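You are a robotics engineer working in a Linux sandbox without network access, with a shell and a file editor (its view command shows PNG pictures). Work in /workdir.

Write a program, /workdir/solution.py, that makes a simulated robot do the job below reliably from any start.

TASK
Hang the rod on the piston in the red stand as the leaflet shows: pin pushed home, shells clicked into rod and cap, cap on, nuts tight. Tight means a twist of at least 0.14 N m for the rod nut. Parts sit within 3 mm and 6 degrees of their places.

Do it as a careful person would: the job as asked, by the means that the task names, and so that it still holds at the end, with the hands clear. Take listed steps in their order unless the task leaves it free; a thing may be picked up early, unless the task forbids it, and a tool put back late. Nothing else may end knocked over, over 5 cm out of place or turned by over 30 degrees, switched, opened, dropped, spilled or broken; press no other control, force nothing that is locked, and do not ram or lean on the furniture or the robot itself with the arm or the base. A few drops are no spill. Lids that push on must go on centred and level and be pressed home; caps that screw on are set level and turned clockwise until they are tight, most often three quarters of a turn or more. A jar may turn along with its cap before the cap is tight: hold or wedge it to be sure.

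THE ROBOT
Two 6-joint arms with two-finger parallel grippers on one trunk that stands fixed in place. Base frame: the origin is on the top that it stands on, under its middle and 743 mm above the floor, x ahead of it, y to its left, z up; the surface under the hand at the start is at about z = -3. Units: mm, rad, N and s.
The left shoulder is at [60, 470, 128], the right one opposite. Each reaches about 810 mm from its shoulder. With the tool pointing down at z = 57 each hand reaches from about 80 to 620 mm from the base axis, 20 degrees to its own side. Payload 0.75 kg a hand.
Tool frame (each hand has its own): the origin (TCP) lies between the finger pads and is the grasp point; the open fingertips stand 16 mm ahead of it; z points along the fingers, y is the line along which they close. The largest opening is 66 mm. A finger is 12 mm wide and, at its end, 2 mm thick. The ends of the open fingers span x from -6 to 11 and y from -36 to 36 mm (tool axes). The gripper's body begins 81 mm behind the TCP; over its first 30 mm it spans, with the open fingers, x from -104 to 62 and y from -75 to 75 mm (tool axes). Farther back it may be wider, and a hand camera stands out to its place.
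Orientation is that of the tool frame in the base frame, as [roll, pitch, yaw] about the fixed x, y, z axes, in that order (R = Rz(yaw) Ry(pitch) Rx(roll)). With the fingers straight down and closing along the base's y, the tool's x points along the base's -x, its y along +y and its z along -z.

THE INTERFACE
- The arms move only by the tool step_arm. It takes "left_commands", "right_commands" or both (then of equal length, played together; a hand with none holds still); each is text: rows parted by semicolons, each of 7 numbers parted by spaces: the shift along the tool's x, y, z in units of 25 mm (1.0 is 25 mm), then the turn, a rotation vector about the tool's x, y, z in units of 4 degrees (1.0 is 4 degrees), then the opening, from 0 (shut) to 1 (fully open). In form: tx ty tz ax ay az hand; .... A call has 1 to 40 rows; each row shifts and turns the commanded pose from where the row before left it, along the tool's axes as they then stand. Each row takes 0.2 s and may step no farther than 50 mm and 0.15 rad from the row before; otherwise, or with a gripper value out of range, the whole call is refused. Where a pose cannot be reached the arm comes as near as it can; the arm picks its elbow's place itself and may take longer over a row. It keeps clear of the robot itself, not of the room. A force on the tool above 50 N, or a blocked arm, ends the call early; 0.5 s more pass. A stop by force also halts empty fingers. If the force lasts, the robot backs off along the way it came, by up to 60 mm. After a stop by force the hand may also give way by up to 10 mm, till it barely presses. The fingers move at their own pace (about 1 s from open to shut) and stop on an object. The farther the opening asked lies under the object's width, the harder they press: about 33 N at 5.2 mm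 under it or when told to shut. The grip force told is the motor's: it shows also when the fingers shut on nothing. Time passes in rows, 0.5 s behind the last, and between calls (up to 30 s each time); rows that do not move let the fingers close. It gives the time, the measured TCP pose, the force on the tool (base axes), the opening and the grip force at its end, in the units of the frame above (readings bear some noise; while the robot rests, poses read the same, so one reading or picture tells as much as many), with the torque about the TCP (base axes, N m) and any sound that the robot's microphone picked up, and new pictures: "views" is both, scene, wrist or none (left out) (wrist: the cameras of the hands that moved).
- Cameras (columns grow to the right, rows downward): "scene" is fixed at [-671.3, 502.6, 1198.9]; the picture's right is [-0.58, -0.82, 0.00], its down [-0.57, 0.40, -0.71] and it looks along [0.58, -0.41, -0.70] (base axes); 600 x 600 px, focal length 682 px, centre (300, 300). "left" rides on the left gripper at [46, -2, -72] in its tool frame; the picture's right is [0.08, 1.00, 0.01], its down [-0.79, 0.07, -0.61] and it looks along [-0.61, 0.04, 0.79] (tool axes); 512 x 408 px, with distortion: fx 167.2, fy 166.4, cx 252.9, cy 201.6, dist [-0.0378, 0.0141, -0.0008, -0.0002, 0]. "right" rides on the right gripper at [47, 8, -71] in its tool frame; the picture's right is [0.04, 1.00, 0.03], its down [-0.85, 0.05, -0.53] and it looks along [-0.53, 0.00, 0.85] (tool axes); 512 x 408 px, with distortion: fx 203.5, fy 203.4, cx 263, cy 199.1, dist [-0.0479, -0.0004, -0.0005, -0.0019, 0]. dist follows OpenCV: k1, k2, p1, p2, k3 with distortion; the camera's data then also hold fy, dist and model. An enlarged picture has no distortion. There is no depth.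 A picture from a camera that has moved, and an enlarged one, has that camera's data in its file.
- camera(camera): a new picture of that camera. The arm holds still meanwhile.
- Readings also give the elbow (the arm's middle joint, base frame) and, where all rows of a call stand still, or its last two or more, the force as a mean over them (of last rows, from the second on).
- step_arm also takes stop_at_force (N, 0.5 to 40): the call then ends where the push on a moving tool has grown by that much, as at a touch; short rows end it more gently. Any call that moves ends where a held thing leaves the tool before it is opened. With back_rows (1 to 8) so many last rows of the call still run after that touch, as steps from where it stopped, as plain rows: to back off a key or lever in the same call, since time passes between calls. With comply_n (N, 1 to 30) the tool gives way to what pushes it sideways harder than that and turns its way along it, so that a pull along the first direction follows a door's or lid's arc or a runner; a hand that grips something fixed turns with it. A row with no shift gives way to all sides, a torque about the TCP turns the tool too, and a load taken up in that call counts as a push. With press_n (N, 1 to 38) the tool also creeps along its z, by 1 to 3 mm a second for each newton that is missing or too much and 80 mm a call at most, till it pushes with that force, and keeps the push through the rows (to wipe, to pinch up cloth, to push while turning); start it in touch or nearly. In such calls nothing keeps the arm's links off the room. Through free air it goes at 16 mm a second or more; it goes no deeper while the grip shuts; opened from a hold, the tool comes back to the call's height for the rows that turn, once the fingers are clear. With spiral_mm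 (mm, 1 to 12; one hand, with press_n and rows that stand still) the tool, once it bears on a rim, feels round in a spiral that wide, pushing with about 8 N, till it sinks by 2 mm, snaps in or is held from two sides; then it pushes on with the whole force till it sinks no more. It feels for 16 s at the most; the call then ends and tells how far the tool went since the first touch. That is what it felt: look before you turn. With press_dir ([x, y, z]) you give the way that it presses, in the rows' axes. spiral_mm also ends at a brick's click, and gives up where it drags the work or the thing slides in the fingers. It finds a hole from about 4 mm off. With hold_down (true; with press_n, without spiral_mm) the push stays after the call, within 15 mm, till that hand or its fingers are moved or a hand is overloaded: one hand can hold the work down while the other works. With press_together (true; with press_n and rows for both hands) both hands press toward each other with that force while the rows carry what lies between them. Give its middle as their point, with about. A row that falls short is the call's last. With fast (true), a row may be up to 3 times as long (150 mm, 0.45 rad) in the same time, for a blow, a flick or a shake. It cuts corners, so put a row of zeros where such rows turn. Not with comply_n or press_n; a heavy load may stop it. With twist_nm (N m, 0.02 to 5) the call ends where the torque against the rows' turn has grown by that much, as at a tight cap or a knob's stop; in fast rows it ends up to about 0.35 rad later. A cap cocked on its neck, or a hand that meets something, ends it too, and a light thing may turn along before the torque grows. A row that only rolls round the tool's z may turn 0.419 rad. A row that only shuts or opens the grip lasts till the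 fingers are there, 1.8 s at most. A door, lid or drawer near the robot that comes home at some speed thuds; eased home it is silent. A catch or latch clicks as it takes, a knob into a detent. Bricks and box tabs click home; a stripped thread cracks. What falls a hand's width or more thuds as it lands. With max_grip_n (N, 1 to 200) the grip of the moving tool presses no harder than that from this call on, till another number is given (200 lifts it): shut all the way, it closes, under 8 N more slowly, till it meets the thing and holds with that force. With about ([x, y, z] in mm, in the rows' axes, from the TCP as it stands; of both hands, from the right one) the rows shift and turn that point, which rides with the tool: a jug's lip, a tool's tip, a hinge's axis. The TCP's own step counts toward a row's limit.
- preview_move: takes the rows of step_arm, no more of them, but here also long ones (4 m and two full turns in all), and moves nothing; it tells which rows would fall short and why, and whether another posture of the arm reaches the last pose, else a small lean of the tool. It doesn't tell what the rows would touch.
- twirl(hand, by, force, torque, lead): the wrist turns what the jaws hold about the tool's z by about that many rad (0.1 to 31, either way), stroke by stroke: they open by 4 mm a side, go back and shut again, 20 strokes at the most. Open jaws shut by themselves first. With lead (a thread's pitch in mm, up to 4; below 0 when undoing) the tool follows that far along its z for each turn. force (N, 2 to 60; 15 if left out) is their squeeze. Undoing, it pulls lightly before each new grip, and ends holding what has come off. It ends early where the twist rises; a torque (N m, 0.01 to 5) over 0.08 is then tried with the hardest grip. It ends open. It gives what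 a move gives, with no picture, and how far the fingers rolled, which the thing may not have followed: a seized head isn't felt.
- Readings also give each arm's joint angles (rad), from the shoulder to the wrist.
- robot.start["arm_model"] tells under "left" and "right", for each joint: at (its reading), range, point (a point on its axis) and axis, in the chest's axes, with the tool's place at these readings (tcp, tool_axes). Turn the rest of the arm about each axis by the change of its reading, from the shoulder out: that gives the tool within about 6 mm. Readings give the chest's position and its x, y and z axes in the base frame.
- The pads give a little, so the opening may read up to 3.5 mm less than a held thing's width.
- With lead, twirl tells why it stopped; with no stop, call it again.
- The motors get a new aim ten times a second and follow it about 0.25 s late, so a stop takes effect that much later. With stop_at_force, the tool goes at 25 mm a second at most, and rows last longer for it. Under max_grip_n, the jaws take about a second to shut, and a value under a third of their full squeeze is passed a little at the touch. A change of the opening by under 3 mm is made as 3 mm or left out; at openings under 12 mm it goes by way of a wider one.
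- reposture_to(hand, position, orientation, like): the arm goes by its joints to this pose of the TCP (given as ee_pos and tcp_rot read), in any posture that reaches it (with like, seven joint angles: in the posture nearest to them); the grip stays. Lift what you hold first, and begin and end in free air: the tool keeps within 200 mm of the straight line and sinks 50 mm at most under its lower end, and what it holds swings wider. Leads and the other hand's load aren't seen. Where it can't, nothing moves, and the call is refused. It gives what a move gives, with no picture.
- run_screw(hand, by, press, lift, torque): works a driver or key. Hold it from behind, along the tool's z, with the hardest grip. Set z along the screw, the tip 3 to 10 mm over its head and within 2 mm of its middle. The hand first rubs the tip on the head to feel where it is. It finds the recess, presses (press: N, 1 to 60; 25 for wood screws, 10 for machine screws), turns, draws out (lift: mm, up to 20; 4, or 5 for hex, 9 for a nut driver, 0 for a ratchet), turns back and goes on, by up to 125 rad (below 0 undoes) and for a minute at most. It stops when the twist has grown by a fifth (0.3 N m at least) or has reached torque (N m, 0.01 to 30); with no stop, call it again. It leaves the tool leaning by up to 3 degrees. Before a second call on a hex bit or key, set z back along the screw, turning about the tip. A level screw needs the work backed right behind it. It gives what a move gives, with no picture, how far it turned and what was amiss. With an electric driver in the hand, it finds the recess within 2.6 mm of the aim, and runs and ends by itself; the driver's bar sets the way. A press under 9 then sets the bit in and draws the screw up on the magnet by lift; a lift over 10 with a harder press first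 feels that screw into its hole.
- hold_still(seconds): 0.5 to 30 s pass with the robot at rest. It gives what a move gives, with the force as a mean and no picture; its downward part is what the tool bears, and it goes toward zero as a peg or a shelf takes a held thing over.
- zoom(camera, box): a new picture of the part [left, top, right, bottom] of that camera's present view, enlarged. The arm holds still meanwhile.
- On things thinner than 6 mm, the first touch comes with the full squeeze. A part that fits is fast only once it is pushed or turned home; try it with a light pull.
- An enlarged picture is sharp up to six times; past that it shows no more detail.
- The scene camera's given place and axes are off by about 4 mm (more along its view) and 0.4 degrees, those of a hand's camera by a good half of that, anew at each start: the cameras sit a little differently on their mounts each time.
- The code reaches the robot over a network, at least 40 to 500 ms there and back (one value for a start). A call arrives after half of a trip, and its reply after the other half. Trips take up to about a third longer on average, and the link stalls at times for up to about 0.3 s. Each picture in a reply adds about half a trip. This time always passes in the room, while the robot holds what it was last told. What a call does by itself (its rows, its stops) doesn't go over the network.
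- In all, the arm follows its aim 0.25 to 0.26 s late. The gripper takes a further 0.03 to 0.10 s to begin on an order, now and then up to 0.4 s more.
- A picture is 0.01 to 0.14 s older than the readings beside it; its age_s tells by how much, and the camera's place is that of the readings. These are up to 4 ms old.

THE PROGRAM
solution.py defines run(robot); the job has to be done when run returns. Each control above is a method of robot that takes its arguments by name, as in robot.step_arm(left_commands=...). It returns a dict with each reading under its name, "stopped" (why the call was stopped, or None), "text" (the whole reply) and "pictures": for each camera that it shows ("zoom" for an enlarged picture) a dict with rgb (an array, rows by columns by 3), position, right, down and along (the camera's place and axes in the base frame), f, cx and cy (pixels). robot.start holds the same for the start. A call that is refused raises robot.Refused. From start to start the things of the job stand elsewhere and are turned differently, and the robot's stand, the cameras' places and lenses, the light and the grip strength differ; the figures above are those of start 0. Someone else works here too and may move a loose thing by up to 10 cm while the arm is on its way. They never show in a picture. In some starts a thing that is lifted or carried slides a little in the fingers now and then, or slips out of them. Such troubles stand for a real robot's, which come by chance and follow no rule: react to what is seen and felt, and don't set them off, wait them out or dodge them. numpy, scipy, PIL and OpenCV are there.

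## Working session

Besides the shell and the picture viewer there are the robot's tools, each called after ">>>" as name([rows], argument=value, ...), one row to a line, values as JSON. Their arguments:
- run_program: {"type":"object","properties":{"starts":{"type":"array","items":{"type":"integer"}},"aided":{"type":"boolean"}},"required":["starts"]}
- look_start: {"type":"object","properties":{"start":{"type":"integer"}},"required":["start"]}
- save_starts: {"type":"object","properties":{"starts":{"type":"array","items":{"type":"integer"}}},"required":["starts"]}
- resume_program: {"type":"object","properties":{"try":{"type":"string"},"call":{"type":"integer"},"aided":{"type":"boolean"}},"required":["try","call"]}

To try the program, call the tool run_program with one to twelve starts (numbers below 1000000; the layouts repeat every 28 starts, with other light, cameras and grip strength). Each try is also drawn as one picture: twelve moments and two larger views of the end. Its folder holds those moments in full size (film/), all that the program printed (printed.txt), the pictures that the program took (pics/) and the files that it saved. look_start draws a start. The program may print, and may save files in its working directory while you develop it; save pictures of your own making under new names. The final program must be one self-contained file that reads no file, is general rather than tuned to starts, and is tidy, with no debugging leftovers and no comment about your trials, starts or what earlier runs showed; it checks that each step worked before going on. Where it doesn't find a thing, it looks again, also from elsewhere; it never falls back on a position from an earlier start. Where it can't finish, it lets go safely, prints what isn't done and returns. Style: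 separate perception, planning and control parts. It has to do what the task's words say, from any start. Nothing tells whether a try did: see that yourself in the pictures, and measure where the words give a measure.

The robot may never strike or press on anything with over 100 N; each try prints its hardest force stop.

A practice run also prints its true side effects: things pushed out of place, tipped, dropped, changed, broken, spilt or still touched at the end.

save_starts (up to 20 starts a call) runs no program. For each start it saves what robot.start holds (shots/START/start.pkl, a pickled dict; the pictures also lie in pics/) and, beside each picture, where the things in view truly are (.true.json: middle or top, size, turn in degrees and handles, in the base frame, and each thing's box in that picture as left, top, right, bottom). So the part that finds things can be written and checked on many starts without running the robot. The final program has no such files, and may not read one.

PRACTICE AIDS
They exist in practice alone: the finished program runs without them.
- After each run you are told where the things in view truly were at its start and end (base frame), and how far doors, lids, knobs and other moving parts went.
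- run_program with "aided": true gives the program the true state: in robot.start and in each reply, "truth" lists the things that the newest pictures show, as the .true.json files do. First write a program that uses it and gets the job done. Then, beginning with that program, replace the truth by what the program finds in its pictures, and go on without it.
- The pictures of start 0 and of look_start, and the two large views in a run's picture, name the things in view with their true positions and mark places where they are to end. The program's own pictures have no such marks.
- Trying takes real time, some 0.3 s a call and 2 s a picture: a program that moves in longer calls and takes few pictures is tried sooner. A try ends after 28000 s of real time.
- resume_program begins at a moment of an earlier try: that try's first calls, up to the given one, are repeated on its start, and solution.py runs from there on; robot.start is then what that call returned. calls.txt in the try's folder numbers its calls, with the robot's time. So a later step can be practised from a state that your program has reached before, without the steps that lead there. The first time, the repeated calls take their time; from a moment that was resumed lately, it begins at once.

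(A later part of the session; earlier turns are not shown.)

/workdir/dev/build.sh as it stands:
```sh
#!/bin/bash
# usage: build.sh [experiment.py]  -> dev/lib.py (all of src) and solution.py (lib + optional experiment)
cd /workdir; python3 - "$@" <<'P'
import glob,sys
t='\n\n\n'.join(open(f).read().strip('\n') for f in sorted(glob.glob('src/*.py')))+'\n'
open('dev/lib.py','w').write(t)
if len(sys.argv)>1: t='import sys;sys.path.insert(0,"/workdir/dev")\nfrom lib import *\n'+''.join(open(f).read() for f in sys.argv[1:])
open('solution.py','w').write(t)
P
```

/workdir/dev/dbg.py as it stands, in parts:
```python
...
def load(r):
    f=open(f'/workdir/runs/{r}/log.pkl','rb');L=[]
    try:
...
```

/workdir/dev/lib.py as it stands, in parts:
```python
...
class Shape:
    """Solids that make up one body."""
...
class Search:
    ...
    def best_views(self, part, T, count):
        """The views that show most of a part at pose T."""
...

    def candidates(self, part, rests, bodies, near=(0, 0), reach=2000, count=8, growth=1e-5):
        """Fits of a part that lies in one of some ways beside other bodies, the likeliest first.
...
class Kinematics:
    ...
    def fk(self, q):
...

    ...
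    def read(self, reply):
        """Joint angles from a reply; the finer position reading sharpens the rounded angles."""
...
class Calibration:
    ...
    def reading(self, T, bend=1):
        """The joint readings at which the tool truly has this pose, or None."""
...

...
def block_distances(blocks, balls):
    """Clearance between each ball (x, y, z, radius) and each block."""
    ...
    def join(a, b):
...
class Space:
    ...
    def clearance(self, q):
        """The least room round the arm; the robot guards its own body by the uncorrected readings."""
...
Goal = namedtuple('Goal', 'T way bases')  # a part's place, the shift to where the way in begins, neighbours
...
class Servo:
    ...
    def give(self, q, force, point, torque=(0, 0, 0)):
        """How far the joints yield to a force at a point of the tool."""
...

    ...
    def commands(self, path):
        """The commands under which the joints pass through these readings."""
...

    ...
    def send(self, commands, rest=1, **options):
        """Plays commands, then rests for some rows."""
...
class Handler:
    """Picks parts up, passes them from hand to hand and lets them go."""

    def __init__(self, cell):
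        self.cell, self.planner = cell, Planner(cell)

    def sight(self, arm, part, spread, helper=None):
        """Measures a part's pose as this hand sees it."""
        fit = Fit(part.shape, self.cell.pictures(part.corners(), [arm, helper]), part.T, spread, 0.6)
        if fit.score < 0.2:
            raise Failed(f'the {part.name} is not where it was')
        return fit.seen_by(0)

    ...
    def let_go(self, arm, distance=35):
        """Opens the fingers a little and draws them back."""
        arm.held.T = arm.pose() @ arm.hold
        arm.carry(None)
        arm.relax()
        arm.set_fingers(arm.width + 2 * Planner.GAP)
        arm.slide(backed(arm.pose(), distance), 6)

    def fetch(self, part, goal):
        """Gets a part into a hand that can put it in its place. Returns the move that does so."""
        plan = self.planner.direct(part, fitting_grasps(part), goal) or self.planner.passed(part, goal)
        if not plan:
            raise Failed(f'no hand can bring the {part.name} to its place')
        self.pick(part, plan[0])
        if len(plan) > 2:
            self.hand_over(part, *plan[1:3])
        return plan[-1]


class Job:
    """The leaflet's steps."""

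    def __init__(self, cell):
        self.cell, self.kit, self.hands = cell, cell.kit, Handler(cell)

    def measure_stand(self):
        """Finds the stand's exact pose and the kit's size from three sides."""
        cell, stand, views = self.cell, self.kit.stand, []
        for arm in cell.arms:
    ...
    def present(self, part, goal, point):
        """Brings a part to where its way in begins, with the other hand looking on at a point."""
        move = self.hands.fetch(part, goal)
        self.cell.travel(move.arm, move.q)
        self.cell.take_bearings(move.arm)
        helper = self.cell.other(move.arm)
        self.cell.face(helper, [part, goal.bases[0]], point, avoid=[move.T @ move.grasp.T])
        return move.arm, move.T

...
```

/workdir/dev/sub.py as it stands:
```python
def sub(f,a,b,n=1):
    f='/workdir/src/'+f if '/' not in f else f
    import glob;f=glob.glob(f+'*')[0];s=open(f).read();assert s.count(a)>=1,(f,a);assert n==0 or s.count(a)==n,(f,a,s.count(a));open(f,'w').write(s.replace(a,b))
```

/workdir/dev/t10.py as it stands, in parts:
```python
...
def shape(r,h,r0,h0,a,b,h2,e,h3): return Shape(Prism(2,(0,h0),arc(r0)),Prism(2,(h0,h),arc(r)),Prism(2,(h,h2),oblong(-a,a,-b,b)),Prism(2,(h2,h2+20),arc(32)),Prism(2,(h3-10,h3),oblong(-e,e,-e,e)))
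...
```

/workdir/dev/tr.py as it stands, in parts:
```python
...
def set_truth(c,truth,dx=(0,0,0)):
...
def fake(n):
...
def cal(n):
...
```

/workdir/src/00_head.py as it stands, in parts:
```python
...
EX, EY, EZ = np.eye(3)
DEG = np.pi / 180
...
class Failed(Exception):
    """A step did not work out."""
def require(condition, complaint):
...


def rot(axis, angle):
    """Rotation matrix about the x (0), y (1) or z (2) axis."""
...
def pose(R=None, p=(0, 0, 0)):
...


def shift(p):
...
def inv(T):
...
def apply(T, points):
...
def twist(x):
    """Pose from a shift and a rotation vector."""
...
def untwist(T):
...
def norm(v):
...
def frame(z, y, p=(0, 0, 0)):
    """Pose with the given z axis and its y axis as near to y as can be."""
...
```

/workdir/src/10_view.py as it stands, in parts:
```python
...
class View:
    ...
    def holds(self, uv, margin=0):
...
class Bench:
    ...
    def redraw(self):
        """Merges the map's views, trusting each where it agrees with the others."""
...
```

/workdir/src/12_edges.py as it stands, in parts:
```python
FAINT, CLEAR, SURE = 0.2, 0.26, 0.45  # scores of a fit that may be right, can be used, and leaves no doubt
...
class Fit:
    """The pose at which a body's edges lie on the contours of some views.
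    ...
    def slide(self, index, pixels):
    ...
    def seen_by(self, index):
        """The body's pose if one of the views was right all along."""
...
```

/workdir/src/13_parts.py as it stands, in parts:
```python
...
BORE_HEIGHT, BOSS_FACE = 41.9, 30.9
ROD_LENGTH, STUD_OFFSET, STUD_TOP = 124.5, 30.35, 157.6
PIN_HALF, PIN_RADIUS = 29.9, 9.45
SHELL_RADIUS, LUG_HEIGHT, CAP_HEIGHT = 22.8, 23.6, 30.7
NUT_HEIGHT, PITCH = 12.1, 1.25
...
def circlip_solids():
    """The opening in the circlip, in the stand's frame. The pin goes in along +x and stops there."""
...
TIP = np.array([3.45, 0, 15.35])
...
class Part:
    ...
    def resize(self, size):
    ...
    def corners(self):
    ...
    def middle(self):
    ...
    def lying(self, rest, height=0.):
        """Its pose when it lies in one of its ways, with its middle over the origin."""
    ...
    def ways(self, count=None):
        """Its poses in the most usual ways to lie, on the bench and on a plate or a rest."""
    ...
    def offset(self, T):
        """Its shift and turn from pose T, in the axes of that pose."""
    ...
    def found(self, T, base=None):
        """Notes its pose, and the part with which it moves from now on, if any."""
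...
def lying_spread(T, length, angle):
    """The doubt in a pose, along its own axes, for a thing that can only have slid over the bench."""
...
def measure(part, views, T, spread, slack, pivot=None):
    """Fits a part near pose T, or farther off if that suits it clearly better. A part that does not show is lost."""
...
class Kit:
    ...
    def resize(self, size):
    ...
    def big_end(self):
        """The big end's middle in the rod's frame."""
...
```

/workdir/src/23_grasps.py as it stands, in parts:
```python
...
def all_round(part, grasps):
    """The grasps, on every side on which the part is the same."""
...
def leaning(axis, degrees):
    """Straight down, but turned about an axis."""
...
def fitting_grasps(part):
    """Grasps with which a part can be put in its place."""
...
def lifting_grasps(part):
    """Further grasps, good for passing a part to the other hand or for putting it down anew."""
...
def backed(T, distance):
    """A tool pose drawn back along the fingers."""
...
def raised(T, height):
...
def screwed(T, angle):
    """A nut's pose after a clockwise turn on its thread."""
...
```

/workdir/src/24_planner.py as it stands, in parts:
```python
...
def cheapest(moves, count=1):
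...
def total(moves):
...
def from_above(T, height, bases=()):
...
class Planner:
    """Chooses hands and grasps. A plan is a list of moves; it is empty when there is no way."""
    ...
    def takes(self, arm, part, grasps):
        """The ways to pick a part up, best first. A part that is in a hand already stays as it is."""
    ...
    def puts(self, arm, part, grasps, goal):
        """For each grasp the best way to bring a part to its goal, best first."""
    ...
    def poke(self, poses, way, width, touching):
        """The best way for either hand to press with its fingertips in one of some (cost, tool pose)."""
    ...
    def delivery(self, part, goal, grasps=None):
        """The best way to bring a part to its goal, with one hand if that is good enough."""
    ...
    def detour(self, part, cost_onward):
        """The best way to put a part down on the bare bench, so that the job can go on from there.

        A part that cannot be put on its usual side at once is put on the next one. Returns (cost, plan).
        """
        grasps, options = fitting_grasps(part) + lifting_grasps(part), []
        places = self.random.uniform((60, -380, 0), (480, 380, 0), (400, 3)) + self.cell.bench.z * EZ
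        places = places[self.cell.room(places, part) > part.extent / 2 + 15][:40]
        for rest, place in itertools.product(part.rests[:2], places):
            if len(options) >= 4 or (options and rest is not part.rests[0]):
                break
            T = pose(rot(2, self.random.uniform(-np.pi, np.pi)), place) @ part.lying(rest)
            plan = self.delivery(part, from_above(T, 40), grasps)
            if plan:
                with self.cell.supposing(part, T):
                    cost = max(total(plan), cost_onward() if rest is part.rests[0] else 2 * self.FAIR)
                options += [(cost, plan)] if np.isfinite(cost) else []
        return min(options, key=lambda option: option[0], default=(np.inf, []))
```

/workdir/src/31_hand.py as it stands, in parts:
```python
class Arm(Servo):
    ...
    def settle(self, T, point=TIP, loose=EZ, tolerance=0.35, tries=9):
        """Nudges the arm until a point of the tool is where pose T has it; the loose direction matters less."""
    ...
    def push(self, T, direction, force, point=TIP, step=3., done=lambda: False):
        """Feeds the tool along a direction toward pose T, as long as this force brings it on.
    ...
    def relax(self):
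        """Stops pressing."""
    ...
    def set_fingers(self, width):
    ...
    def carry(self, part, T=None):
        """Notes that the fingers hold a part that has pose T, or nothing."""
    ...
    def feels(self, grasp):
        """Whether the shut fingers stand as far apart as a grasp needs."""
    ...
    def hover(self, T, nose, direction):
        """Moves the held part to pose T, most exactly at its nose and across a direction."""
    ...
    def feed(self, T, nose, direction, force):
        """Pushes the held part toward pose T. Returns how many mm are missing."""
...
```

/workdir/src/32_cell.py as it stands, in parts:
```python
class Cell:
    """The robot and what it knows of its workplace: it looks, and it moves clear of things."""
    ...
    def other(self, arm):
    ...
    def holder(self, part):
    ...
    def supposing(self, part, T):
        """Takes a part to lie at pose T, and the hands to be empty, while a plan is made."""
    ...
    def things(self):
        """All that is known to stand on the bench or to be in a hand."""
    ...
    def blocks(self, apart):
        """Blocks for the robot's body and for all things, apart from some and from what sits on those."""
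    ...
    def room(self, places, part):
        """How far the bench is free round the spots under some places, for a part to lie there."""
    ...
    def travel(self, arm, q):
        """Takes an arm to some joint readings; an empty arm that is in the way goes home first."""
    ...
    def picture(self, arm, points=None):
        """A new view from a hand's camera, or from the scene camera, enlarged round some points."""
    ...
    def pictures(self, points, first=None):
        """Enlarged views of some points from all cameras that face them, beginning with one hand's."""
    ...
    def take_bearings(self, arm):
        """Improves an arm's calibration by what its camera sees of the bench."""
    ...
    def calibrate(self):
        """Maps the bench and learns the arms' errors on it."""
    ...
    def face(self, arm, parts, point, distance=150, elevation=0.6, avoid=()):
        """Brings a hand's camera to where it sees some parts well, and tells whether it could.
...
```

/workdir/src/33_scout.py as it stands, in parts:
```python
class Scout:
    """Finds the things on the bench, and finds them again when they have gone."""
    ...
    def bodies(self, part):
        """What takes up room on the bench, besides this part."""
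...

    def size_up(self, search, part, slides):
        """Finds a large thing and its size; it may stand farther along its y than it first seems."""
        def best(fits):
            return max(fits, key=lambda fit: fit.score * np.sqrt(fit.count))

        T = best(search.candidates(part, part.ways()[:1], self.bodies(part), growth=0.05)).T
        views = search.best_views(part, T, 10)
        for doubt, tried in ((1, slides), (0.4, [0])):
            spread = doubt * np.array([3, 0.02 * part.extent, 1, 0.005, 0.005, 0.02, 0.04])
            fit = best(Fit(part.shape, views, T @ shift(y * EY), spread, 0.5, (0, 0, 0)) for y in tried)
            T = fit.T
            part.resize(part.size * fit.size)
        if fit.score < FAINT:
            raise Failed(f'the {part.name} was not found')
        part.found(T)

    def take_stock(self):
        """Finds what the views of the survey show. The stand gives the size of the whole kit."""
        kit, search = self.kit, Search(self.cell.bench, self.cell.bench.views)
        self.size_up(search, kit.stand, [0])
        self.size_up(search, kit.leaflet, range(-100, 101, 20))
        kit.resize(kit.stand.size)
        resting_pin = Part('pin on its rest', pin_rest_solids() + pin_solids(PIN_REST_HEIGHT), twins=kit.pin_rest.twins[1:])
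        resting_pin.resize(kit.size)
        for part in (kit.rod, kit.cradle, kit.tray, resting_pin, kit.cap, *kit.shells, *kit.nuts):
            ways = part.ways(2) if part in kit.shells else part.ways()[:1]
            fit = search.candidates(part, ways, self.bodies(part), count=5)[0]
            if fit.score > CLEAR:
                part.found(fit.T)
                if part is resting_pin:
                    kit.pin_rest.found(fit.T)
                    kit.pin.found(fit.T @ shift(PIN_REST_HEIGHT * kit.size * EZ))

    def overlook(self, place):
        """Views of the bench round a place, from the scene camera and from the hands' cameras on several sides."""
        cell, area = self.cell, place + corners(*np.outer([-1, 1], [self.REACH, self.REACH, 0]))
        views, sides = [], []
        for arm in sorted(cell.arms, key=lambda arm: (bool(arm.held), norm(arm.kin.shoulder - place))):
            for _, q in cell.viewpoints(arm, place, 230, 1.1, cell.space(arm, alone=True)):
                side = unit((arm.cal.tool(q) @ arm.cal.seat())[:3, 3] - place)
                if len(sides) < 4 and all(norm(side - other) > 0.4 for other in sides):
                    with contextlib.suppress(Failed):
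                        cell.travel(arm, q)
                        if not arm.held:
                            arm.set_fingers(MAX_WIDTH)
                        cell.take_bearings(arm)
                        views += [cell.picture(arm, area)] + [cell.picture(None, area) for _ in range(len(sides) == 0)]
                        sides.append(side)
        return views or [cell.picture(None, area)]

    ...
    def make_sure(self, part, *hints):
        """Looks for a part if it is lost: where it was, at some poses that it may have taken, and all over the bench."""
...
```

```bash
cd /workdir && cat > src/34_handling.py <<'E'
class Handler:
    """Picks parts up, passes them from hand to hand and lets them go."""

    def __init__(self, cell):
        self.cell, self.planner, self.scout = cell, Planner(cell), Scout(cell)

    def sight(self, arm, part, spread):
        """Measures a part's pose as this hand sees it."""
        return measure(part, self.cell.pictures(part.corners(), arm), part.T, spread, 0.6).seen_by(0)

    def close_on(self, arm, part, T, grasp):
        """Shuts the fingers on a part at pose T. Returns the pose into which they have pushed it."""
        tool = T @ grasp.T
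        arm.slide(backed(tool, 4), 6)
        arm.settle(backed(tool, 3), tolerance=0.7)
        if part.name == 'nut':
            arm.settle(tool, tolerance=0.4)
        else:
            arm.push(tool, tool[:3, 2], 2.)
        arm.set_fingers(0)
        part.lost = not arm.feels(grasp) and arm.width < grasp.width
        require(arm.feels(grasp), f'the fingers did not close well on the {part.name}')
        off = untwist(shift(-TIP) @ inv(arm.pose()) @ tool @ shift(TIP)) * [1, 0, 1, 0, 1, 0]
        arm.grasp = grasp
        return arm.pose() @ shift(TIP) @ twist(off) @ shift(-TIP) @ inv(grasp.T)

    def approach(self, part, move):
        """Brings the open fingers close to a part, looking at it on the way."""
        arm = move.arm
        self.cell.travel(arm, move.q)
        arm.set_fingers(move.grasp.width + 2 * Planner.GAP)
        self.cell.take_bearings(arm)
        part.found(self.sight(arm, part, lying_spread(part.T, 3, 6 / part.extent)))
        arm.slide(backed(part.T @ move.grasp.T, 32))
        part.found(self.sight(arm, part, lying_spread(part.T, 1, 2 / part.extent)))

    def pick(self, part, move):
        arm = move.arm
        self.approach(part, move)
        arm.carry(part, self.close_on(arm, part, part.T, move.grasp))
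        arm.slide(raised(arm.pose(), Planner.STANDOFF - 10), 6)

    def hand_over(self, part, give, receive):
        giver, taker = give.arm, receive.arm
        self.cell.travel(giver, give.q)
        taker.set_fingers(receive.grasp.width + 2 * Planner.GAP)
        self.cell.travel(taker, receive.q)
        for arm in (giver, taker):
            self.cell.take_bearings(arm)
        T = self.sight(taker, part, np.repeat([3, 0.06], 3))
        giver.carry(part, T)
        taker.slide(backed(T @ receive.grasp.T, 25))
        T = self.sight(taker, part, np.repeat([1, 0.02], 3))
        taker.carry(part, self.close_on(taker, part, T, receive.grasp))
        self.let_go(giver, Planner.STANDOFF)

    def let_go(self, arm, distance=35, gap_=Planner.GAP):
        """Opens the fingers a little and draws them back."""
        self.cell.things()
        arm.carry(None)
        arm.relax()
        if arm.opening == 0:
            arm.set_fingers(arm.width + 2 * gap_)
        arm.slide(backed(arm.pose(), distance), 6)

    def acquire(self, part, plan):
        """Carries out a plan up to where its last move begins. Returns that move."""
        if not self.cell.holder(part):
            self.pick(part, plan[0])
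        if len(plan) > 2:
            self.hand_over(part, *plan[1:3])
        move = plan[-1]
        self.cell.travel(move.arm, move.q)
        self.cell.take_bearings(move.arm)
        require(move.arm.feels(move.grasp), f'the {part.name} has shifted in the fingers')
        return move

    def relocate(self, part, plan):
        """Lays a part down somewhere else."""
        move = self.acquire(part, plan)
        arm, T = move.arm, move.path[-1]
        arm.hover(raised(T, 10), part.shape.middle, EZ)
        arm.feed(raised(T, -2), part.shape.middle, -EZ, 2)
        self.let_go(arm, Planner.STANDOFF)

    def arrange(self, part, cost_onward):
        """Lays a part down anew for as long as that makes it easier to go on."""
        for _ in range(4):
            cost = cost_onward()
            if cost < Planner.FAIR:
                return
            cost_anew, plan = self.planner.detour(part, cost_onward)
            if cost_anew + 2 >= cost:
                return
            self.relocate(part, plan)

    def fetch(self, part, goal):
        """Brings a part to where its way in begins. Returns the move that puts it in."""
        plan = self.planner.delivery(part, goal)
        if total(plan) > Planner.FAIR:
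            self.arrange(part, lambda: total(self.planner.delivery(part, goal)))
            plan = self.planner.delivery(part, goal)
        require(plan, f'no hand can bring the {part.name} to its place')
        return self.acquire(part, plan)

    def put_away(self, arm):
        """Lays down what a hand holds."""
        part = arm.held
        plan = self.planner.detour(part, lambda: 0)[1]
        require(plan, f'there is no place to lay the {part.name} down')
        self.relocate(part, plan)

    def get_clear(self, arm):
        """After trouble: notes whether a hand still holds its part, and draws it back from what it was at."""
        arm.relax()
        if arm.held:
            self.cell.things()
            arm.held.lost = arm.width < 0.3 * min(arm.grasp.width, 10)
            if arm.held.lost:
                arm.carry(None)
        while arm.held and arm.trail:
            arm.slide(arm.trail.pop(), 5)
        if not arm.held and self.cell.space(arm).clearance(arm.q) < 10:
            self.let_go(arm)
E
cat > src/35_nuts.py <<'E'
class NutRunner:
    """Runs the nuts down their studs with the fingers and tightens them."""

    STEP = 0.06  # rad by which a nut is turned between two readings of the twist
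    FELT, TIGHT, ENOUGH = 0.12, 0.23, 0.29  # N m as read, of which some 0.06 are the wrist's own friction
    GAP = 4.5  # mm between each open finger and the nut; wider fingers would meet the cap

    def __init__(self, hands):
        self.hands, self.cell, self.kit = hands, hands.cell, hands.cell.kit

    def look(self, arm, nut):
        """Measures the rod, and a nut on it. Returns the nut's pose as this hand sees it."""
        rod = self.kit.rod
        views = self.cell.pictures(apply(nut.T, corners((-35, -35, -55), (35, 35, 25))), arm)
        ground = measure(rod, views, rod.T, (0.5, 0.5, 0.2, 0.02, 0.02, 0.06), 1., (0, 0, 0))
        rod.found(ground.T)
        stud = self.kit.stud(np.sign(nut.seat[1, 3]), nut.seat[2, 3] / self.kit.size)
        guess = rod.T @ stud @ turn(2, np.arctan2(nut.seat[1, 0], nut.seat[0, 0]))
        fit = measure(nut, ground.views, guess, (1, 1, 1, 0.01, 0.01, 0.3), 0.15)
        nut.found(fit.T, rod)
        return fit.seen_by(0)

    def height(self, nut):
        """How far a nut stands above the cap."""
        return nut.seat[2, 3] - (ROD_LENGTH + LUG_HEIGHT) * self.kit.size

    def circle(self, arm, T):
        """Joint readings, a step apart, that turn a gripped nut from pose T on for as long as the arm can."""
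        space, hold = self.cell.space(arm, [self.kit.rod, self.kit.cap]), inv(T) @ arm.pose()
        path = [arm.q]
        while len(path) * self.STEP < 5.6:
            q = arm.cal.reading(screwed(T, len(path) * self.STEP) @ hold, np.sign(arm.q[4]))
            if q is None or norm(q - path[-1]) > 0.3 or space.clearance(q) < 0:
                break
            path.append(q)
        return path[1:]

    def turn(self, arm, path, rest):
        """Follows a path, bearing lightly on the nut. Returns the twist against the hand at its end."""
        arm.send([command + arm.give(q, -2 * EZ, TIP) for q, command in zip(path, arm.commands(path))], rest)
        return -np.dot(self.cell.link.readings[arm.hand + '_wrist_torque'], arm.kin.fk(arm.q)[:3, 2])

    def stroke(self, arm, nut, T):
        """Turns a nut that is gripped at pose T and lets it go. Returns the greatest twist."""
        rod, width = self.kit.rod, arm.width
        T = frame(rod.T[:3, 2], T[:3, 1], T[:3, 3])
        arm.carry(None)
        nut.found(T, rod)
        hold, path = inv(arm.pose()) @ T, self.circle(arm, T)
        free = (self.height(nut) - 1) / PITCH * 2 * np.pi / self.STEP
        done, felt, peak = 0, 0., 0.
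        while done < len(path) and peak < self.ENOUGH and (arm.width < width + 0.6 or peak < self.FELT):
            ahead = 1 if felt > self.FELT else int(np.clip(free - done, 4, 24))
            felt = self.turn(arm, path[done:done + ahead][::-2][::-1], 4 if ahead == 1 else 0)
            done, peak = done + ahead, max(peak, felt)
            require(arm.width > width - 3, 'the nut has left the fingers')
        nut.found(arm.pose() @ hold, rod)
        self.hands.let_go(arm, 18, self.GAP)
        return peak

    def tighten(self, nut):
        """Turns a nut, stroke by stroke, until it bears on the cap and resists."""
        cell, arms = self.cell, self.cell.arms
        for _ in range(24):
            cell.things()
            plan = self.hands.planner.stroke(arms, nut, [self.kit.rod, self.kit.cap])
            require(plan, 'no hand can turn the nut')
            _, arm, grasp, path, q = plan[0]
            arm.set_fingers(grasp.width + 2 * self.GAP)
            cell.travel(arm, q)
            if len(arms) > 1:
                arms = [arm]
                cell.take_bearings(arm)
                cell.face(cell.other(arm), [nut, self.kit.rod], nut.middle(), avoid=[T @ grasp.T for T in path[::2]])
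            nut.found(path[0], self.kit.rod)
            T = self.hands.close_on(arm, nut, self.look(arm, nut), grasp)
            if self.stroke(arm, nut, T) > self.TIGHT:
                self.look(arm, nut)
                return require(self.height(nut) < 1.5, 'the nut jams above the cap')
        raise Failed('the nut does not come tight')
E
cat > src/36_job.py <<'E'
class Job:
    """The leaflet's steps."""

    TRIES = 6
    # How far a base may have moved since it was last seen: shifts and turns.
    PLAY = {'stand': (0.1, 0.1, 0.1, 0.001, 0.001, 0.001), 'rod': (0.3, 0.3, 0.2, 0.01, 0.01, 0.02),
            'cap': (1.5, 1.5, 0.5, 0.01, 0.01, 0.03)}

    def __init__(self, robot):
        self.cell = Cell(robot)
        self.kit, self.hands = self.cell.kit, Handler(self.cell)
        self.planner, self.scout, self.runner = self.hands.planner, self.hands.scout, NutRunner(self.hands)

    def steps(self):
        """What has to come about, in order, and the call that does it."""
        kit = self.kit
        return [('parts found', self.take_stock),
                ('rod in the piston', self.hang_rod),
                ('pin started', self.start_pin),
                ('pin pushed home', self.drive_pin),
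                ('shell clicked into the rod', lambda: self.fit_shell(0, kit.rod, kit.big_end())),
                ('shell clicked into the cap', lambda: self.fit_shell(1, kit.cap, np.eye(4))),
                ('cap on', self.put_cap),
                ('first nut on', lambda: self.start_nut(0)),
                ('second nut on', lambda: self.start_nut(1)),
                *[(f'{which} nut {state}', lambda index=index: self.tighten_nut(index))
                  for state in ('run down', 'tight') for index, which in enumerate(('first', 'second'))],
                ('rod set straight', self.straighten),
                ('pin checked', self.drive_pin)]

    def attempt(self, step):
        """Carries out a step. After trouble the hands get clear, and it is begun anew."""
        for count in range(1, self.TRIES + 1):
            try:
                return step()
            except Failed as trouble:
                print(f'Trouble: {trouble}.')
                self.recover(put_away=count % 3 == 0)
        raise Failed('a step keeps failing')

    def recover(self, put_away):
        for arm in sorted(self.cell.arms, key=lambda arm: bool(arm.held)):
            arm.shunned.append(arm.q)
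            with contextlib.suppress(Failed):
                self.hands.get_clear(arm)
                if arm.held and put_away:
                    self.hands.put_away(arm)

    def withdraw(self):
        """Takes both hands well clear of the work."""
        for arm in self.cell.arms * 2:
            with contextlib.suppress(Failed):
                self.cell.travel(arm, arm.home)

    def take_stock(self):
        """Finds the parts, then measures the stand and the kit's size from three sides."""
        cell, stand, views = self.cell, self.kit.stand, []
        self.scout.take_stock()
        for arm in cell.arms:
            if cell.face(arm, [stand], stand.middle(), 220, 0.8):
                views.append(cell.picture(arm, stand.corners()))
        views.append(cell.picture(None, stand.corners()))
        for doubt in (3, 0.5):
            fit = measure(stand, views, stand.T, doubt * np.array([1, 1, 0.5, 0.001, 0.001, 0.01, 0.005]), 0.5)
            stand.found(fit.T @ shift(stand.shape.middle * (1 - fit.size)))
            self.kit.resize(self.kit.size * fit.size)
        self.scout.find_circlip()

    def present(self, part, goal, point):
        """Brings a part to where its way in begins, with the other hand looking on at a point.

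        Returns the arm, and that way as seen from the part's base.
        """
        move, base = self.hands.fetch(part, goal), goal.bases[0]
        self.cell.face(self.cell.other(move.arm), [part, base], point, avoid=move.path @ move.grasp.T)
        return move.arm, inv(base.T) @ move.path

    def measure_base(self, base, points, arm=None):
        """Takes views of some points of a base, and sets them right on it."""
        views = self.cell.pictures(apply(base.T, points), arm)
        fit = measure(base, views, base.T, self.PLAY[base.name], 1., (0, 0, 0))
        base.found(fit.T)
        return fit.views

    def align(self, arm, base, points, doubt):
        """Measures how the held part stands to the base that it goes into."""
        part, views = arm.held, self.measure_base(base, points, arm)
        spread = doubt * np.repeat([1, min(part.extent / 2400, 0.025)], 3)
        arm.carry(part, measure(part, views, part.T, spread, 0.15, apply(inv(arm.hold), TIP)).T)

    def inspect(self, part, base, points, spread=(1, 1, 1, 0.03, 0.03, 0.03)):
        """Measures how a part that has been let go sits on its base."""
        part.found(part.T, base)
        views = self.measure_base(base, points)
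        part.found(measure(part, views, base.T @ part.seat, spread, 0.15, (0, 0, 0)).T, base)

    def sits(self, part, T, length, angle):
        """Whether a part is out of the hands and within so many mm and degrees of pose T."""
        self.cell.things()
        limits = np.r_[np.broadcast_to(length, 3), np.broadcast_to(angle, 3) * DEG]
        return not self.cell.holder(part) and bool(np.all(np.abs(part.offset(T)) < limits))

    def hang_rod(self):
        kit, k = self.kit, self.kit.size
        rod, stand, nose = kit.rod, kit.stand, np.zeros(3)
        whole, lower = corners((-40, -60, 40), (40, 60, 270)), corners((-35, -40, 35), (35, 40, 200))
        self.scout.make_sure(stand)
        self.scout.make_sure(rod, kit.bore())
        if not self.sits(rod, kit.bore(), 1.5, 4):
            arm, way = self.present(rod, from_above(kit.bore(), 95 * k, [stand]), apply(kit.bore(), 50 * EZ))
            self.align(arm, stand, whole, 2)
            arm.hover(raised(stand.T @ way[-1], 84 * k), nose, -EZ)
            require(arm.feed(raised(stand.T @ way[-1], 35 * k), nose, -EZ, 4) < 5, 'the rod catches on the stand')
            self.align(arm, stand, lower, 1)
            arm.hover(raised(stand.T @ way[-1], 33 * k), nose, -EZ)
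            require(arm.feed(raised(stand.T @ way[-1], -2), nose, -EZ, 8) < 4.5, 'the rod catches on the piston')
            self.hands.let_go(arm, 90)
            self.inspect(rod, stand, lower)
        require(self.sits(rod, kit.bore(), 1.5, 4), "the rod's eye is not in line with the piston's bore")

    def pin_goal(self, tilt):
        """The pin's way until it has passed half the rod's eye. Where room is short it starts with its tail up."""
        kit = self.kit
        stages = [(-4, 1), (5, 1), (8, 0.65), (10, 0.3), (12, 0), (30, 0)] if tilt else [(-4, 0), (30, 0)]
        return Goal([kit.bore() @ shift([(depth - BOSS_FACE) * kit.size, 0, -2.5 * tilt * share]) @ turn(1, tilt * share)
                     @ shift(-PIN_HALF * kit.size * EX) for depth, share in stages], [kit.stand])

    def start_pin(self):
        kit, k = self.kit, self.kit.size
        pin, stand, scene = kit.pin, kit.stand, corners((-100, -30, 17), (10, 30, 67))
        self.scout.make_sure(stand)
        goal = self.pin_goal(0)
        tail = np.pad(apply(goal.path[0], pin.outline), ((0, 0), (0, 1)))
        if block_distances(np.array(self.cell.blocks([pin, stand])), tail).min() < 1:
            goal = self.pin_goal(14 * DEG)
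        self.scout.make_sure(pin, goal.path[-1])
        if self.sits(pin, goal.path[-1], (8, 3, 3), 10):
            return
        arm, way = self.present(pin, goal, apply(kit.bore(), -40 * EX))
        inward, nose = stand.T[:3, 0], PIN_HALF * k * way[-1][0, :3]
        self.align(arm, stand, scene, 2)
        arm.hover(shift(2 * inward) @ stand.T @ way[0], nose, inward)
        self.align(arm, stand, scene, 0.7)
        for T in way[1:]:
            require(arm.feed(stand.T @ T, nose, inward, 10) < 3, 'the pin does not go in')
        self.hands.let_go(arm)

    def drive_pin(self):
        kit, k = self.kit, self.kit.size
        pin, stand, bore = kit.pin, kit.stand, kit.bore()
        inward = bore[:3, 0]
        poses = [(abs(lean - 45) / 20 + abs(roll) / 100, bore @ shift(-PIN_HALF * k * EX) @ turn(0, roll * DEG)
                  @ frame(leaning(1, -lean), side * EY, -6.5 * k * EZ) @ shift(-TIP + 5 * side * EX))
                 for roll in range(-75, 76, 15) for side in (1, -1) for lean in np.array([22, 30, 40, 50]) + 5 * side]
        plan = self.planner.poke(poses, (pin.offset(bore)[0] - 5) * inward, 0, [pin, stand])
        require(plan, 'no hand can push the pin')
        _, arm, _, (start, end), q = plan[0]
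        arm.set_fingers(0)
        self.cell.travel(arm, q)
        self.cell.take_bearings(arm)
        arm.slide(start, 5)
        arm.settle(start, loose=inward)
        missing = arm.push(shift(2 * inward) @ end, inward, 9) - 2
        pin.found(shift(-max(missing, 0) * inward) @ bore)
        arm.relax()
        arm.slide(backed(shift(-10 * inward) @ arm.pose(), 30))
        require(missing < 1.5, 'the pin does not go home')

    def choose(self, parts, index, goals):
        """Of two like parts, gives each to the goal that it can reach more easily."""
        if index == 0 and not any(part.lost or part.base or self.cell.holder(part) for part in parts):
            parts[:] = min(itertools.permutations(parts), key=lambda order: sum(
                min(total(self.planner.delivery(*pair)), 2 * Planner.FAIR) for pair in zip(order, goals)))
        self.scout.make_sure(parts[index], goals[index].path[-1])
        return parts[index]

    def shell_goals(self):
        kit = self.kit
        return [from_above(kit.rod.T @ kit.big_end(), 62, [kit.rod]), from_above(kit.cap.T, 40, [kit.cap])]

    def shell_cost(self):
        """How hard it is to set a shell into the cap where that lies."""
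        shell, goal = self.kit.shells[1], self.shell_goals()[1]
        return min(total(self.planner.puts(arm, shell, fitting_grasps(shell), goal)[:1]) for arm in self.cell.arms
                   ) if self.kit.cap.T[2, 2] > 0.95 else np.inf

    def fit_shell(self, index, base, seat):
        kit, link = self.kit, self.cell.link
        scene, nose = apply(seat, corners((-15, -40, -35), (15, 40, 33))), -SHELL_RADIUS * kit.size * EZ
        for part in (kit.rod, kit.cap):
            self.scout.make_sure(part)
        if base is kit.cap and not self.cell.holder(kit.shells[1]):
            self.hands.arrange(base, self.shell_cost)
        shell, clicks = self.choose(kit.shells, index, self.shell_goals()), link.clicks
        if not self.sits(shell, base.T @ seat, (1.5, 2, 3), (6, 6, 6)):
            arm, way = self.present(shell, self.shell_goals()[index], apply(base.T, seat[:3, 3]))
            self.align(arm, base, np.vstack([scene, way[0][:3, 3]]), 2)
            arm.hover(raised(base.T @ way[-1], 22), nose, EZ)
            self.align(arm, base, scene, 0.7)
            arm.hover(raised(base.T @ way[-1], 12), nose, EZ)
            require(arm.feed(base.T @ way[-1], nose, -EZ, 4) < 5, f'the shell catches on the {base.name}')
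            self.hands.let_go(arm, 70)
            self.inspect(shell, base, scene)
        require(self.sits(shell, base.T @ seat, (1.5, 2, 3), (6, 6, 6)), f'the shell lies askew in the {base.name}')
        self.press_shell(shell, base.T @ seat, lambda: link.clicks > clicks)
        self.inspect(shell, base, scene)
        require(self.sits(shell, base.T @ seat, (2.5, 2.5, 1.5 if link.clicks > clicks else 0.5), 6),
                f'the shell has not clicked into the {base.name}')

    def press_shell(self, shell, T, clicked):
        poses = [(abs(lean) / 10, T @ frame(leaning(0, lean), side * EX, leaning(0, lean) * 20.1 * shell.size) @ shift(-TIP))
                 for side in (1, -1) for lean in (0, 10, -10)]
        plan = self.planner.poke(poses, 30 * EZ, 6, [shell.base])
        require(plan, 'no hand can press the shell')
        _, arm, _, (_, end), q = plan[0]
        arm.set_fingers(6)
        self.cell.travel(arm, q)
        arm.slide(raised(end, 5), 5)
        arm.settle(raised(end, 5))
        arm.push(raised(end, -5), -EZ, 34, done=clicked)
        arm.relax()
        arm.slide(backed(arm.pose(), 60))

    def put_cap(self):
        kit = self.kit
        cap, rod, nose = kit.cap, kit.rod, np.zeros(3)
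        seat, studs = kit.big_end() @ turn(0, np.pi), (STUD_TOP - ROD_LENGTH) * kit.size
        scene = apply(kit.big_end(), corners((-15, -42, -25), (15, 42, 70)))
        self.scout.make_sure(rod)
        self.scout.make_sure(cap, rod.T @ seat)
        if not self.sits(cap, rod.T @ seat, 1.5, 4):
            arm, way = self.present(cap, from_above(rod.T @ seat, studs + 10, [rod]), apply(rod.T @ seat, -studs * EZ))
            for doubt, height in ((2, 3), (0.7, 2)):
                self.align(arm, rod, scene, doubt)
                arm.hover(raised(rod.T @ way[-1], studs + height), nose, EZ)
            require(arm.feed(raised(rod.T @ way[-1], -2), nose, -EZ, 10) < 4.5, 'the cap catches on the studs')
            self.hands.let_go(arm, 50)
            self.inspect(cap, rod, scene)
        require(self.sits(cap, rod.T @ seat, 1.5, 4), 'the cap does not sit on the rod')
        cap.found(cap.T, rod)

    def start_nut(self, index):
        """Sets a nut on its stud and gives it the first turn."""
        kit, rod, nose = self.kit, self.kit.rod, np.zeros(3)
        self.scout.make_sure(rod)
        tops = [rod.T @ kit.stud(side) for side in (-1, 1)]
        goals = [Goal([raised(T, 10), *(screwed(T, angle) for angle in (0, 0.7, 1.4, 2.1))], [rod, kit.cap]) for T in tops]
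        nut, top = self.choose(kit.nuts, index, goals), tops[index]
        if not self.sits(nut, raised(top, -5), (3, 3, 7), (15, 15, 180)):
            arm, way = self.present(nut, goals[index], top[:3, 3])
            for doubt, height in ((1.5, 3), (0.6, 2)):
                self.align(arm, rod, apply(way[1], corners((-25, -25, -43), (25, 25, 24))), doubt)
                arm.hover(raised(rod.T @ way[1], height), nose, EZ)
            require(arm.feed(raised(rod.T @ way[1], -8), nose, -EZ, 4) < 7, 'the nut does not go onto its stud')
            self.runner.stroke(arm, nut, arm.pose() @ arm.hold)
            self.runner.look(arm, nut)
        require(self.sits(nut, rod.T @ kit.stud(2 * index - 1, STUD_TOP - 5), (3, 3, 7), (15, 15, 180)),
                'the nut is not on its stud')
        nut.found(nut.T, rod)

    def tighten_nut(self, index):
        self.start_nut(index)
        self.runner.tighten(self.kit.nuts[index])

    def straighten(self):
        """Turns the rod and the piston back, as tightening the nuts has turned them in the stand."""
        rod, bore = self.kit.rod, self.kit.bore()
        self.scout.make_sure(rod)
        if not self.sits(rod, bore, 3, (4, 4, 2.5)):
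            plan = cheapest(sum((self.planner.takes(arm, rod, all_round(rod, fitting_grasps(rod))) for arm in self.cell.arms), []))
            require(plan, 'no hand can reach the rod')
            arm = plan[0].arm
            self.hands.approach(rod, plan[0])
            hold = inv(arm.pose()) @ rod.T
            rod.found(self.hands.close_on(arm, rod, rod.T, plan[0].grasp))
            hold = inv(arm.pose()) @ rod.T
            T = bore @ turn(2, -rod.offset(bore)[5]) @ inv(bore) @ arm.pose()
            arm.slide(T, 3)
            arm.settle(T)
            rod.found(arm.pose() @ hold)
            self.hands.let_go(arm, 90)
            self.inspect(rod, self.kit.stand, corners((-35, -40, 35), (35, 40, 200)))
        require(self.sits(rod, bore, 3, (4, 4, 2.5)), 'the rod does not stand straight')


def run(robot):
    job = Job(robot)
    steps = job.steps()
    try:
        job.cell.calibrate()
        while steps:
            job.attempt(steps[0][1])
            steps.pop(0)
    except Failed as trouble:
        job.recover(put_away=True)
        print(f"Gave up, as {trouble}. Not done: {', '.join(name for name, _ in steps)}.")
    job.withdraw()
E
cd dev && cat > /tmp/p.py <<'E'
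from sub import sub
sub('36','''            hold = inv(arm.pose()) @ rod.T
            rod.found(self.hands''','''            rod.found(self.hands''')
sub('33','''    def overlook(''','''    def find_circlip(self):
        """Turns the stand's x toward the circlip. It is looked for in the bore that the scene camera faces."""
        stand, clip = self.kit.stand, Shape(*circlip_solids(), size=self.kit.size)
        facing, averted = sorted((stand.T @ twin for twin in stand.twins),
                                 key=lambda T: -apply(inv(T), self.cell.scene.T[:3, 3])[0])
        view = self.cell.picture(None, apply(facing, clip.corners))
        views = Fit(stand.shape, [view], facing, np.repeat([0.1, 0.001], 3), 1.).views
        stand.found(facing if Fit(clip, views, facing, np.repeat([0.1, 0.001], 3), 0.1).score > SURE else averted)

    def overlook(''')
E
PYTHONPATH=. python3 /tmp/p.py; sleep 280; cat /tmp/a.txt /tmp/b.txt
```

```text
33 34s k+0.003 leaf 10/-0.01 st 2 sh53 sh47 nu34(6mm) nu35
35 33s k+0.006 leaf 4/-0.01 st 0 sh52 sh37 nu38 nu36
41 36s k-0.003 leaf 8/-0.02 st 1 sh51 sh36 nu38 nu38
44 39s k+0.001 leaf 4/-0.01 st 0 sh52 sh50 nu40 nu38
45 37s k+0.000 leaf 5/-0.01 st 1 sh51 sh24(7mm)! nu25(138mm) nu25(434mm)
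49 35s k+0.001 leaf 6/0.00 st 1 sh42 sh46 nu38(7mm) nu32
55 38s k+0.001 leaf 6/-0.01 st 1 sh48 sh49 nu47 nu39
4 36s k-0.001 leaf 7/-0.02 st 1 sh51 sh49 nu32 nu29
15 38s k-0.001 leaf 4/-0.01 st 0 sh64 sh52 nu38 nu28
42 39s k-0.002 leaf 29/-0.11 st 3 sh43(6mm) sh40(9mm) nu39(7mm) nu36(7mm)
10 33s k+0.004 leaf 6/-0.01 st 1 sh46 sh44 nu40 nu31
28 34s k+0.004 leaf 7/-0.01 st 1 sh40 sh38 nu42 nu29
29 35s k+0.001 leaf 5/-0.01 st 1 sh41 sh41 nu39 nu39
30 37s k-0.001 leaf 6/-0.01 st 1 sh51 sh46 nu43 nu40
31 33s k-0.003 leaf 9/-0.01 st 1 sh54 sh49 nu39 nu40
36 35s k+0.002 leaf 9/-0.02 st 1 sh48 sh45 nu39 nu33
37 40s k-0.003 leaf 4/-0.01 st 1 sh57 sh51 nu32 nu35
39 38s k-0.003 leaf 6/-0.01 st 0 sh44 sh41 nu35 nu35
40 36s k+0.001 leaf 2/0.00 st 1 sh45 sh39 nu31 nu28
46 38s k+0.003 leaf 8/-0.01 st 1 sh47 sh43 nu34 nu33
50 39s k+0.001 leaf 7/-0.01 st 1 sh44 sh45 nu36 nu26
```

```bash
cd /workdir/dev && cat > /tmp/p.py <<'E'
from sub import sub
s=open('/workdir/src/33_scout.py').read()
a=s.index('    def size_up');b=s.index('    def take_stock')
s=s[:a]+'''    def size_up(self, search, part, sizes=(1.,), slides=(0,)):
        """Finds a large thing and its size; it may stand farther along its y than it first seems."""
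        def best(fits):
            return max(fits, key=lambda fit: fit.score * np.sqrt(fit.count))

        T = best(search.candidates(part, part.ways()[:1], self.bodies(part), growth=0.05)).T
        views, spread = search.best_views(part, T, 10), np.array([3, 0.02 * part.extent, 1, 0.005, 0.005, 0.02, 0.035])
        fit = best(Fit(shape, views, T @ shift(y * EY), spread, 0.5, (0, 0, 0))
                   for shape, y in itertools.product([Shape(*part.solids, size=size) for size in sizes], slides))
        part.resize(fit.shape.size * fit.size)
        fit = measure(part, views, fit.T, 0.4 * spread, 0.5, (0, 0, 0))
        part.resize(part.size * fit.size)
        part.found(fit.T)

'''+s[b:]
open('/workdir/src/33_scout.py','w').write(s)
sub('33','kit.stand, [0])','kit.stand)')
sub('33','range(-100, 101, 20))','(0.96, 1.07), range(-100, 101, 25))')
E
PYTHONPATH=. python3 /tmp/p.py; ./build.sh; cat > t17.py <<'E'
from dbg import *
import tr
for n in map(int,sys.argv[1:]):
    c=tr.fake(n) if n<28 else tr.cal(n)
    if n>=28: c.bench.redraw();c.kit=pickle.load(open(f'/tmp/kit{n}.pkl','rb'));tr.set_truth(c,c.truth,c.foot[:3,3])
    else: c.bench.bare=np.ones(c.bench.SIZE[::-1],bool)
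    j=Job.__new__(Job);j.cell=c;kit=j.kit=c.kit;j.hands=Handler(c);P=j.planner=j.hands.planner;k=kit.size;out=[];t0=time.time()
    def arrange(p,f):
        s=''
        for _ in range(4):
            cost=f();s+='%.0f'%cost
            if cost<P.FAIR: break
            ca,plan=P.detour(p,f)
            if ca+2>=cost: s+='!';break
            s+='(%.0f)'%total(plan);p.T=plan[-1].path[-1]
        return s
    def do(p,g,T=None,base=None):
        if p.T is None: out.append(p.name[:2]+'?')
        else:
            L=[]
            def f(): L[:]=P.delivery(p,g);return total(L)
            s=arrange(p,f);out.append(p.name[:2]+s+(''.join(m.arm.hand[0] for m in L[1::2])))
        p.found(g.path[-1] if T is None else T,base)
    do(kit.rod,from_above(kit.bore(),95*k,[kit.stand]))
    g=j.pin_goal(0);tail=np.pad(apply(g.path[0],kit.pin.outline),((0,0),(0,1)));d=block_distances(np.array(c.blocks([kit.pin,kit.stand])),tail).min()
    if d<1: g=j.pin_goal(14*DEG);out.append('tilt')
    do(kit.pin,g,kit.bore())
    if kit.cap.T is None: continue
    for p in kit.loose: p.lost=p.T is None
    j.scout=type('S',(),dict(make_sure=lambda *a:0))
    do(j.choose(kit.shells,0,j.shell_goals()),j.shell_goals()[0],None,kit.rod)
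    out.append('cap@'+arrange(kit.cap,j.shell_cost));do(kit.shells[1],j.shell_goals()[1],None,kit.cap)
    do(kit.cap,from_above(kit.rod.T@kit.big_end()@turn(0,np.pi),43,[kit.rod]),None,kit.rod)
    tops=[kit.rod.T@kit.stud(s) for s in (-1,1)];G=[Goal([raised(T,10),*(screwed(T,a) for a in (0,.7,1.4,2.1))],[kit.rod,kit.cap]) for T in tops]
    for i in (0,1):
        nut=j.choose(kit.nuts,i,G);do(nut,G[i],raised(tops[i],-9),kit.rod);m=P.stroke(c.arms,nut,[kit.rod,kit.cap])
        out.append('[%s%d c%d]'%(m[0].arm.hand[0],15*len(m[0].path)-15,m[0].grasp.cost) if m else '[none]')
    print(n,'%ds'%(time.time()-t0),*out,flush=True)
E
export OMP_NUM_THREADS=1 OPENBLAS_NUM_THREADS=1; (timeout 550 python3 t17.py 0 1 2 3 4 5 7 8 9 10 11 12 13 > /tmp/a.txt 2>&1 & timeout 550 python3 t17.py 14 15 16 17 18 19 20 21 22 23 24 25 26 27 > /tmp/b.txt 2>&1; wait); cat /tmp/a.txt /tmp/b.txt
```

```text
0 499s ro2lr piinf(1)inf(1)inf(1)inf(3) sh0r cap@0 sh0r ca2rl nu1r [r300 c0] nu5r [l270 c0]
14 515s ro1lr piinf(1)inf(1)inf(1)inf(1) sh0r cap@0 sh5r ca2rl nu0r [r300 c0] nu1r [r285 c0]
52 57s k+0.002 leaf 4/-0.01 st 1 sh57 sh45 nu38 nu38
```

```bash
cd /workdir/dev && cat > /tmp/p.py <<'E'
from sub import sub
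s=open('/workdir/src/24_planner.py').read()
a=s.index('        grasps, options = fitting_grasps(part) + lifting')
s=s[:a]+'''        places = self.random.uniform((60, -380, 0), (480, 380, 0), (400, 3)) + self.cell.bench.z * EZ
        places = places[self.cell.room(places, part) > part.extent / 2 + 15][:40]
        places = sorted(places, key=lambda place: abs(place[1]) + 0.3 * norm(place - part.middle()))
        for rest in part.rests[:2]:
            poses = [pose(rot(2, self.random.uniform(-np.pi, np.pi)), place) @ part.lying(rest) for place in places]
            plans = (self.delivery(part, from_above(T, 40), fitting_grasps(part) + lifting_grasps(part)) for T in poses)
            options = []
            for plan in itertools.islice(filter(None, plans), 12):
                with self.cell.supposing(part, plan[-1].path[-1]):
                    options.append((max(total(plan), cost_onward() if rest is part.rests[0] else 2 * self.FAIR), plan))
                if sum(cost < self.FAIR for cost, _ in options) == 3:
                    break
            if options:
                return min(options, key=lambda option: option[0])
        return np.inf, []
'''
open('/workdir/src/24_planner.py','w').write(s)
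sub('36','for depth, share in stages], [kit.stand])','for depth, share in stages], [kit.stand, kit.rod])')
E
PYTHONPATH=. python3 /tmp/p.py; ./build.sh; export OMP_NUM_THREADS=1 OPENBLAS_NUM_THREADS=1; (timeout 550 python3 t17.py 0 1 2 3 4 5 7 8 9 10 11 12 13 > /tmp/a.txt 2>&1 & timeout 550 python3 t17.py 14 15 16 17 18 19 20 21 22 23 24 25 26 27 > /tmp/b.txt 2>&1; wait); cat /tmp/a.txt /tmp/b.txt
```

```text
0 6s ro2lr pi2l sh0r cap@0 sh0r ca2rl nu1r [r300 c0] nu5r [l270 c0]
1 22s ro2rl pi2r sh3l cap@0 sh0l cainf(2)3rl nu3l [l225 c0] nuinf! [l90 c4]
2 8s ro1lr pi3l sh0r cap@inf(4)0 sh0r ca2rl nu0r [r300 c0] nu3r [l270 c0]
3 10s ro2lr pi1l shinf(5)1l cap@0 sh2l ca2rl nu1r [r270 c0] nuinf(0)0l [l300 c0]
4 8s ro2lr pi2l sh0r cap@0 shinf(3)1r ca2lr nu0r [r300 c0] nu4r [l255 c0]
5 7s ro2lr pi2l sh2l cap@0 sh8r ca2rl nu0r [r300 c0] nu0l [l270 c0]
7 29s ro2lr pi2l shinf(6)1r cap@0 shinf(4)inf(4)inf(4)inf(4) ca2rl nu2r [r285 c0] nu6l [l270 c0]
8 7s ro2lr pi2l sh0l cap@0 sh0r ca2rl nu0r [r285 c0] nu1l [l270 c0]
9 11s ro2lr tilt pi8lr shinf(4)0r cap@0 sh5l ca2lr nu0r [r285 c0] nu5r [l255 c0]
10 14s ro2lr pi4l sh1l cap@0 sh0r ca2rl nu0r [r300 c0] nu11r [l285 c0]
11 8s ro1lr pi2lr sh2r cap@0 sh8r ca2rl nu0r [r285 c0] nu1r [r285 c0]
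12 7s ro2lr pi2l sh1r cap@0 sh6r ca2rl nu1r [r285 c0] nu? [l255 c0]
13 6s ro2lr pi4l sh4l cap@0 sh3r ca2rl nu3r [l255 c0] nu0l [l270 c0]
14 5s ro1lr pi13l sh0r cap@0 sh5r ca2rl nu0r [r300 c0] nu1r [r285 c0]
15 6s ro1lr pi5l sh0r cap@1 sh1r ca2rl nu4r [r300 c0] nu1r [l255 c0]
16 7s ro1lr pi2l sh1l cap@1 sh5r ca2rl nu1r [r285 c0] nu9r [l255 c0]
17 6s ro1lr pi5l sh0r cap@0 sh7r ca2rl nu1r [r300 c0] nu1r [l270 c0]
18 25s ro2lr pi3l sh4r cap@0 sh0r ca2rl nuinf(25)2l [r285 c0] nu1l [l270 c0]
19 7s ro2lr pi2l sh1r cap@2 sh5r ca2rl nu0r [r300 c0] nu10r [l270 c0]
20 12s ro2lr pi3l sh0r cap@0 shinf(11)2r ca2rl nu1r [r285 c0] nuinf(5)1l [l255 c0]
21 30s ro1lr pi2l sh1r cap@0 shinf(4)inf(3)inf(3)inf(3) ca2rl nu15(2)0r [r300 c0] nu2r [l270 c0]
22 10s ro1lr pi1l sh1l cap@0 sh0r ca2rl nuinf(7)0r [r300 c0] nu0l [l255 c0]
23 8s ro1lr pi2l sh0r cap@2 sh4r ca3lr nu0r [r300 c0] nu3r [l270 c0]
24 8s ro2lr pi2l shinf(4)2l cap@0 sh5r ca2rl nu0r [r285 c0] nu9r [l300 c0]
25 6s ro2lr pi2l sh0r cap@0 sh1r ca2rl nu0r [r300 c0] nu2r [l270 c0]
26 6s ro1lr pi2l sh1l cap@0 sh2r ca2rl nu6r [r270 c0] nu0l [l270 c0]
27 6s ro2lr pi3l sh1r cap@0 sh1r ca2rl nu0r [r300 c0] nu6l [l270 c0]
```

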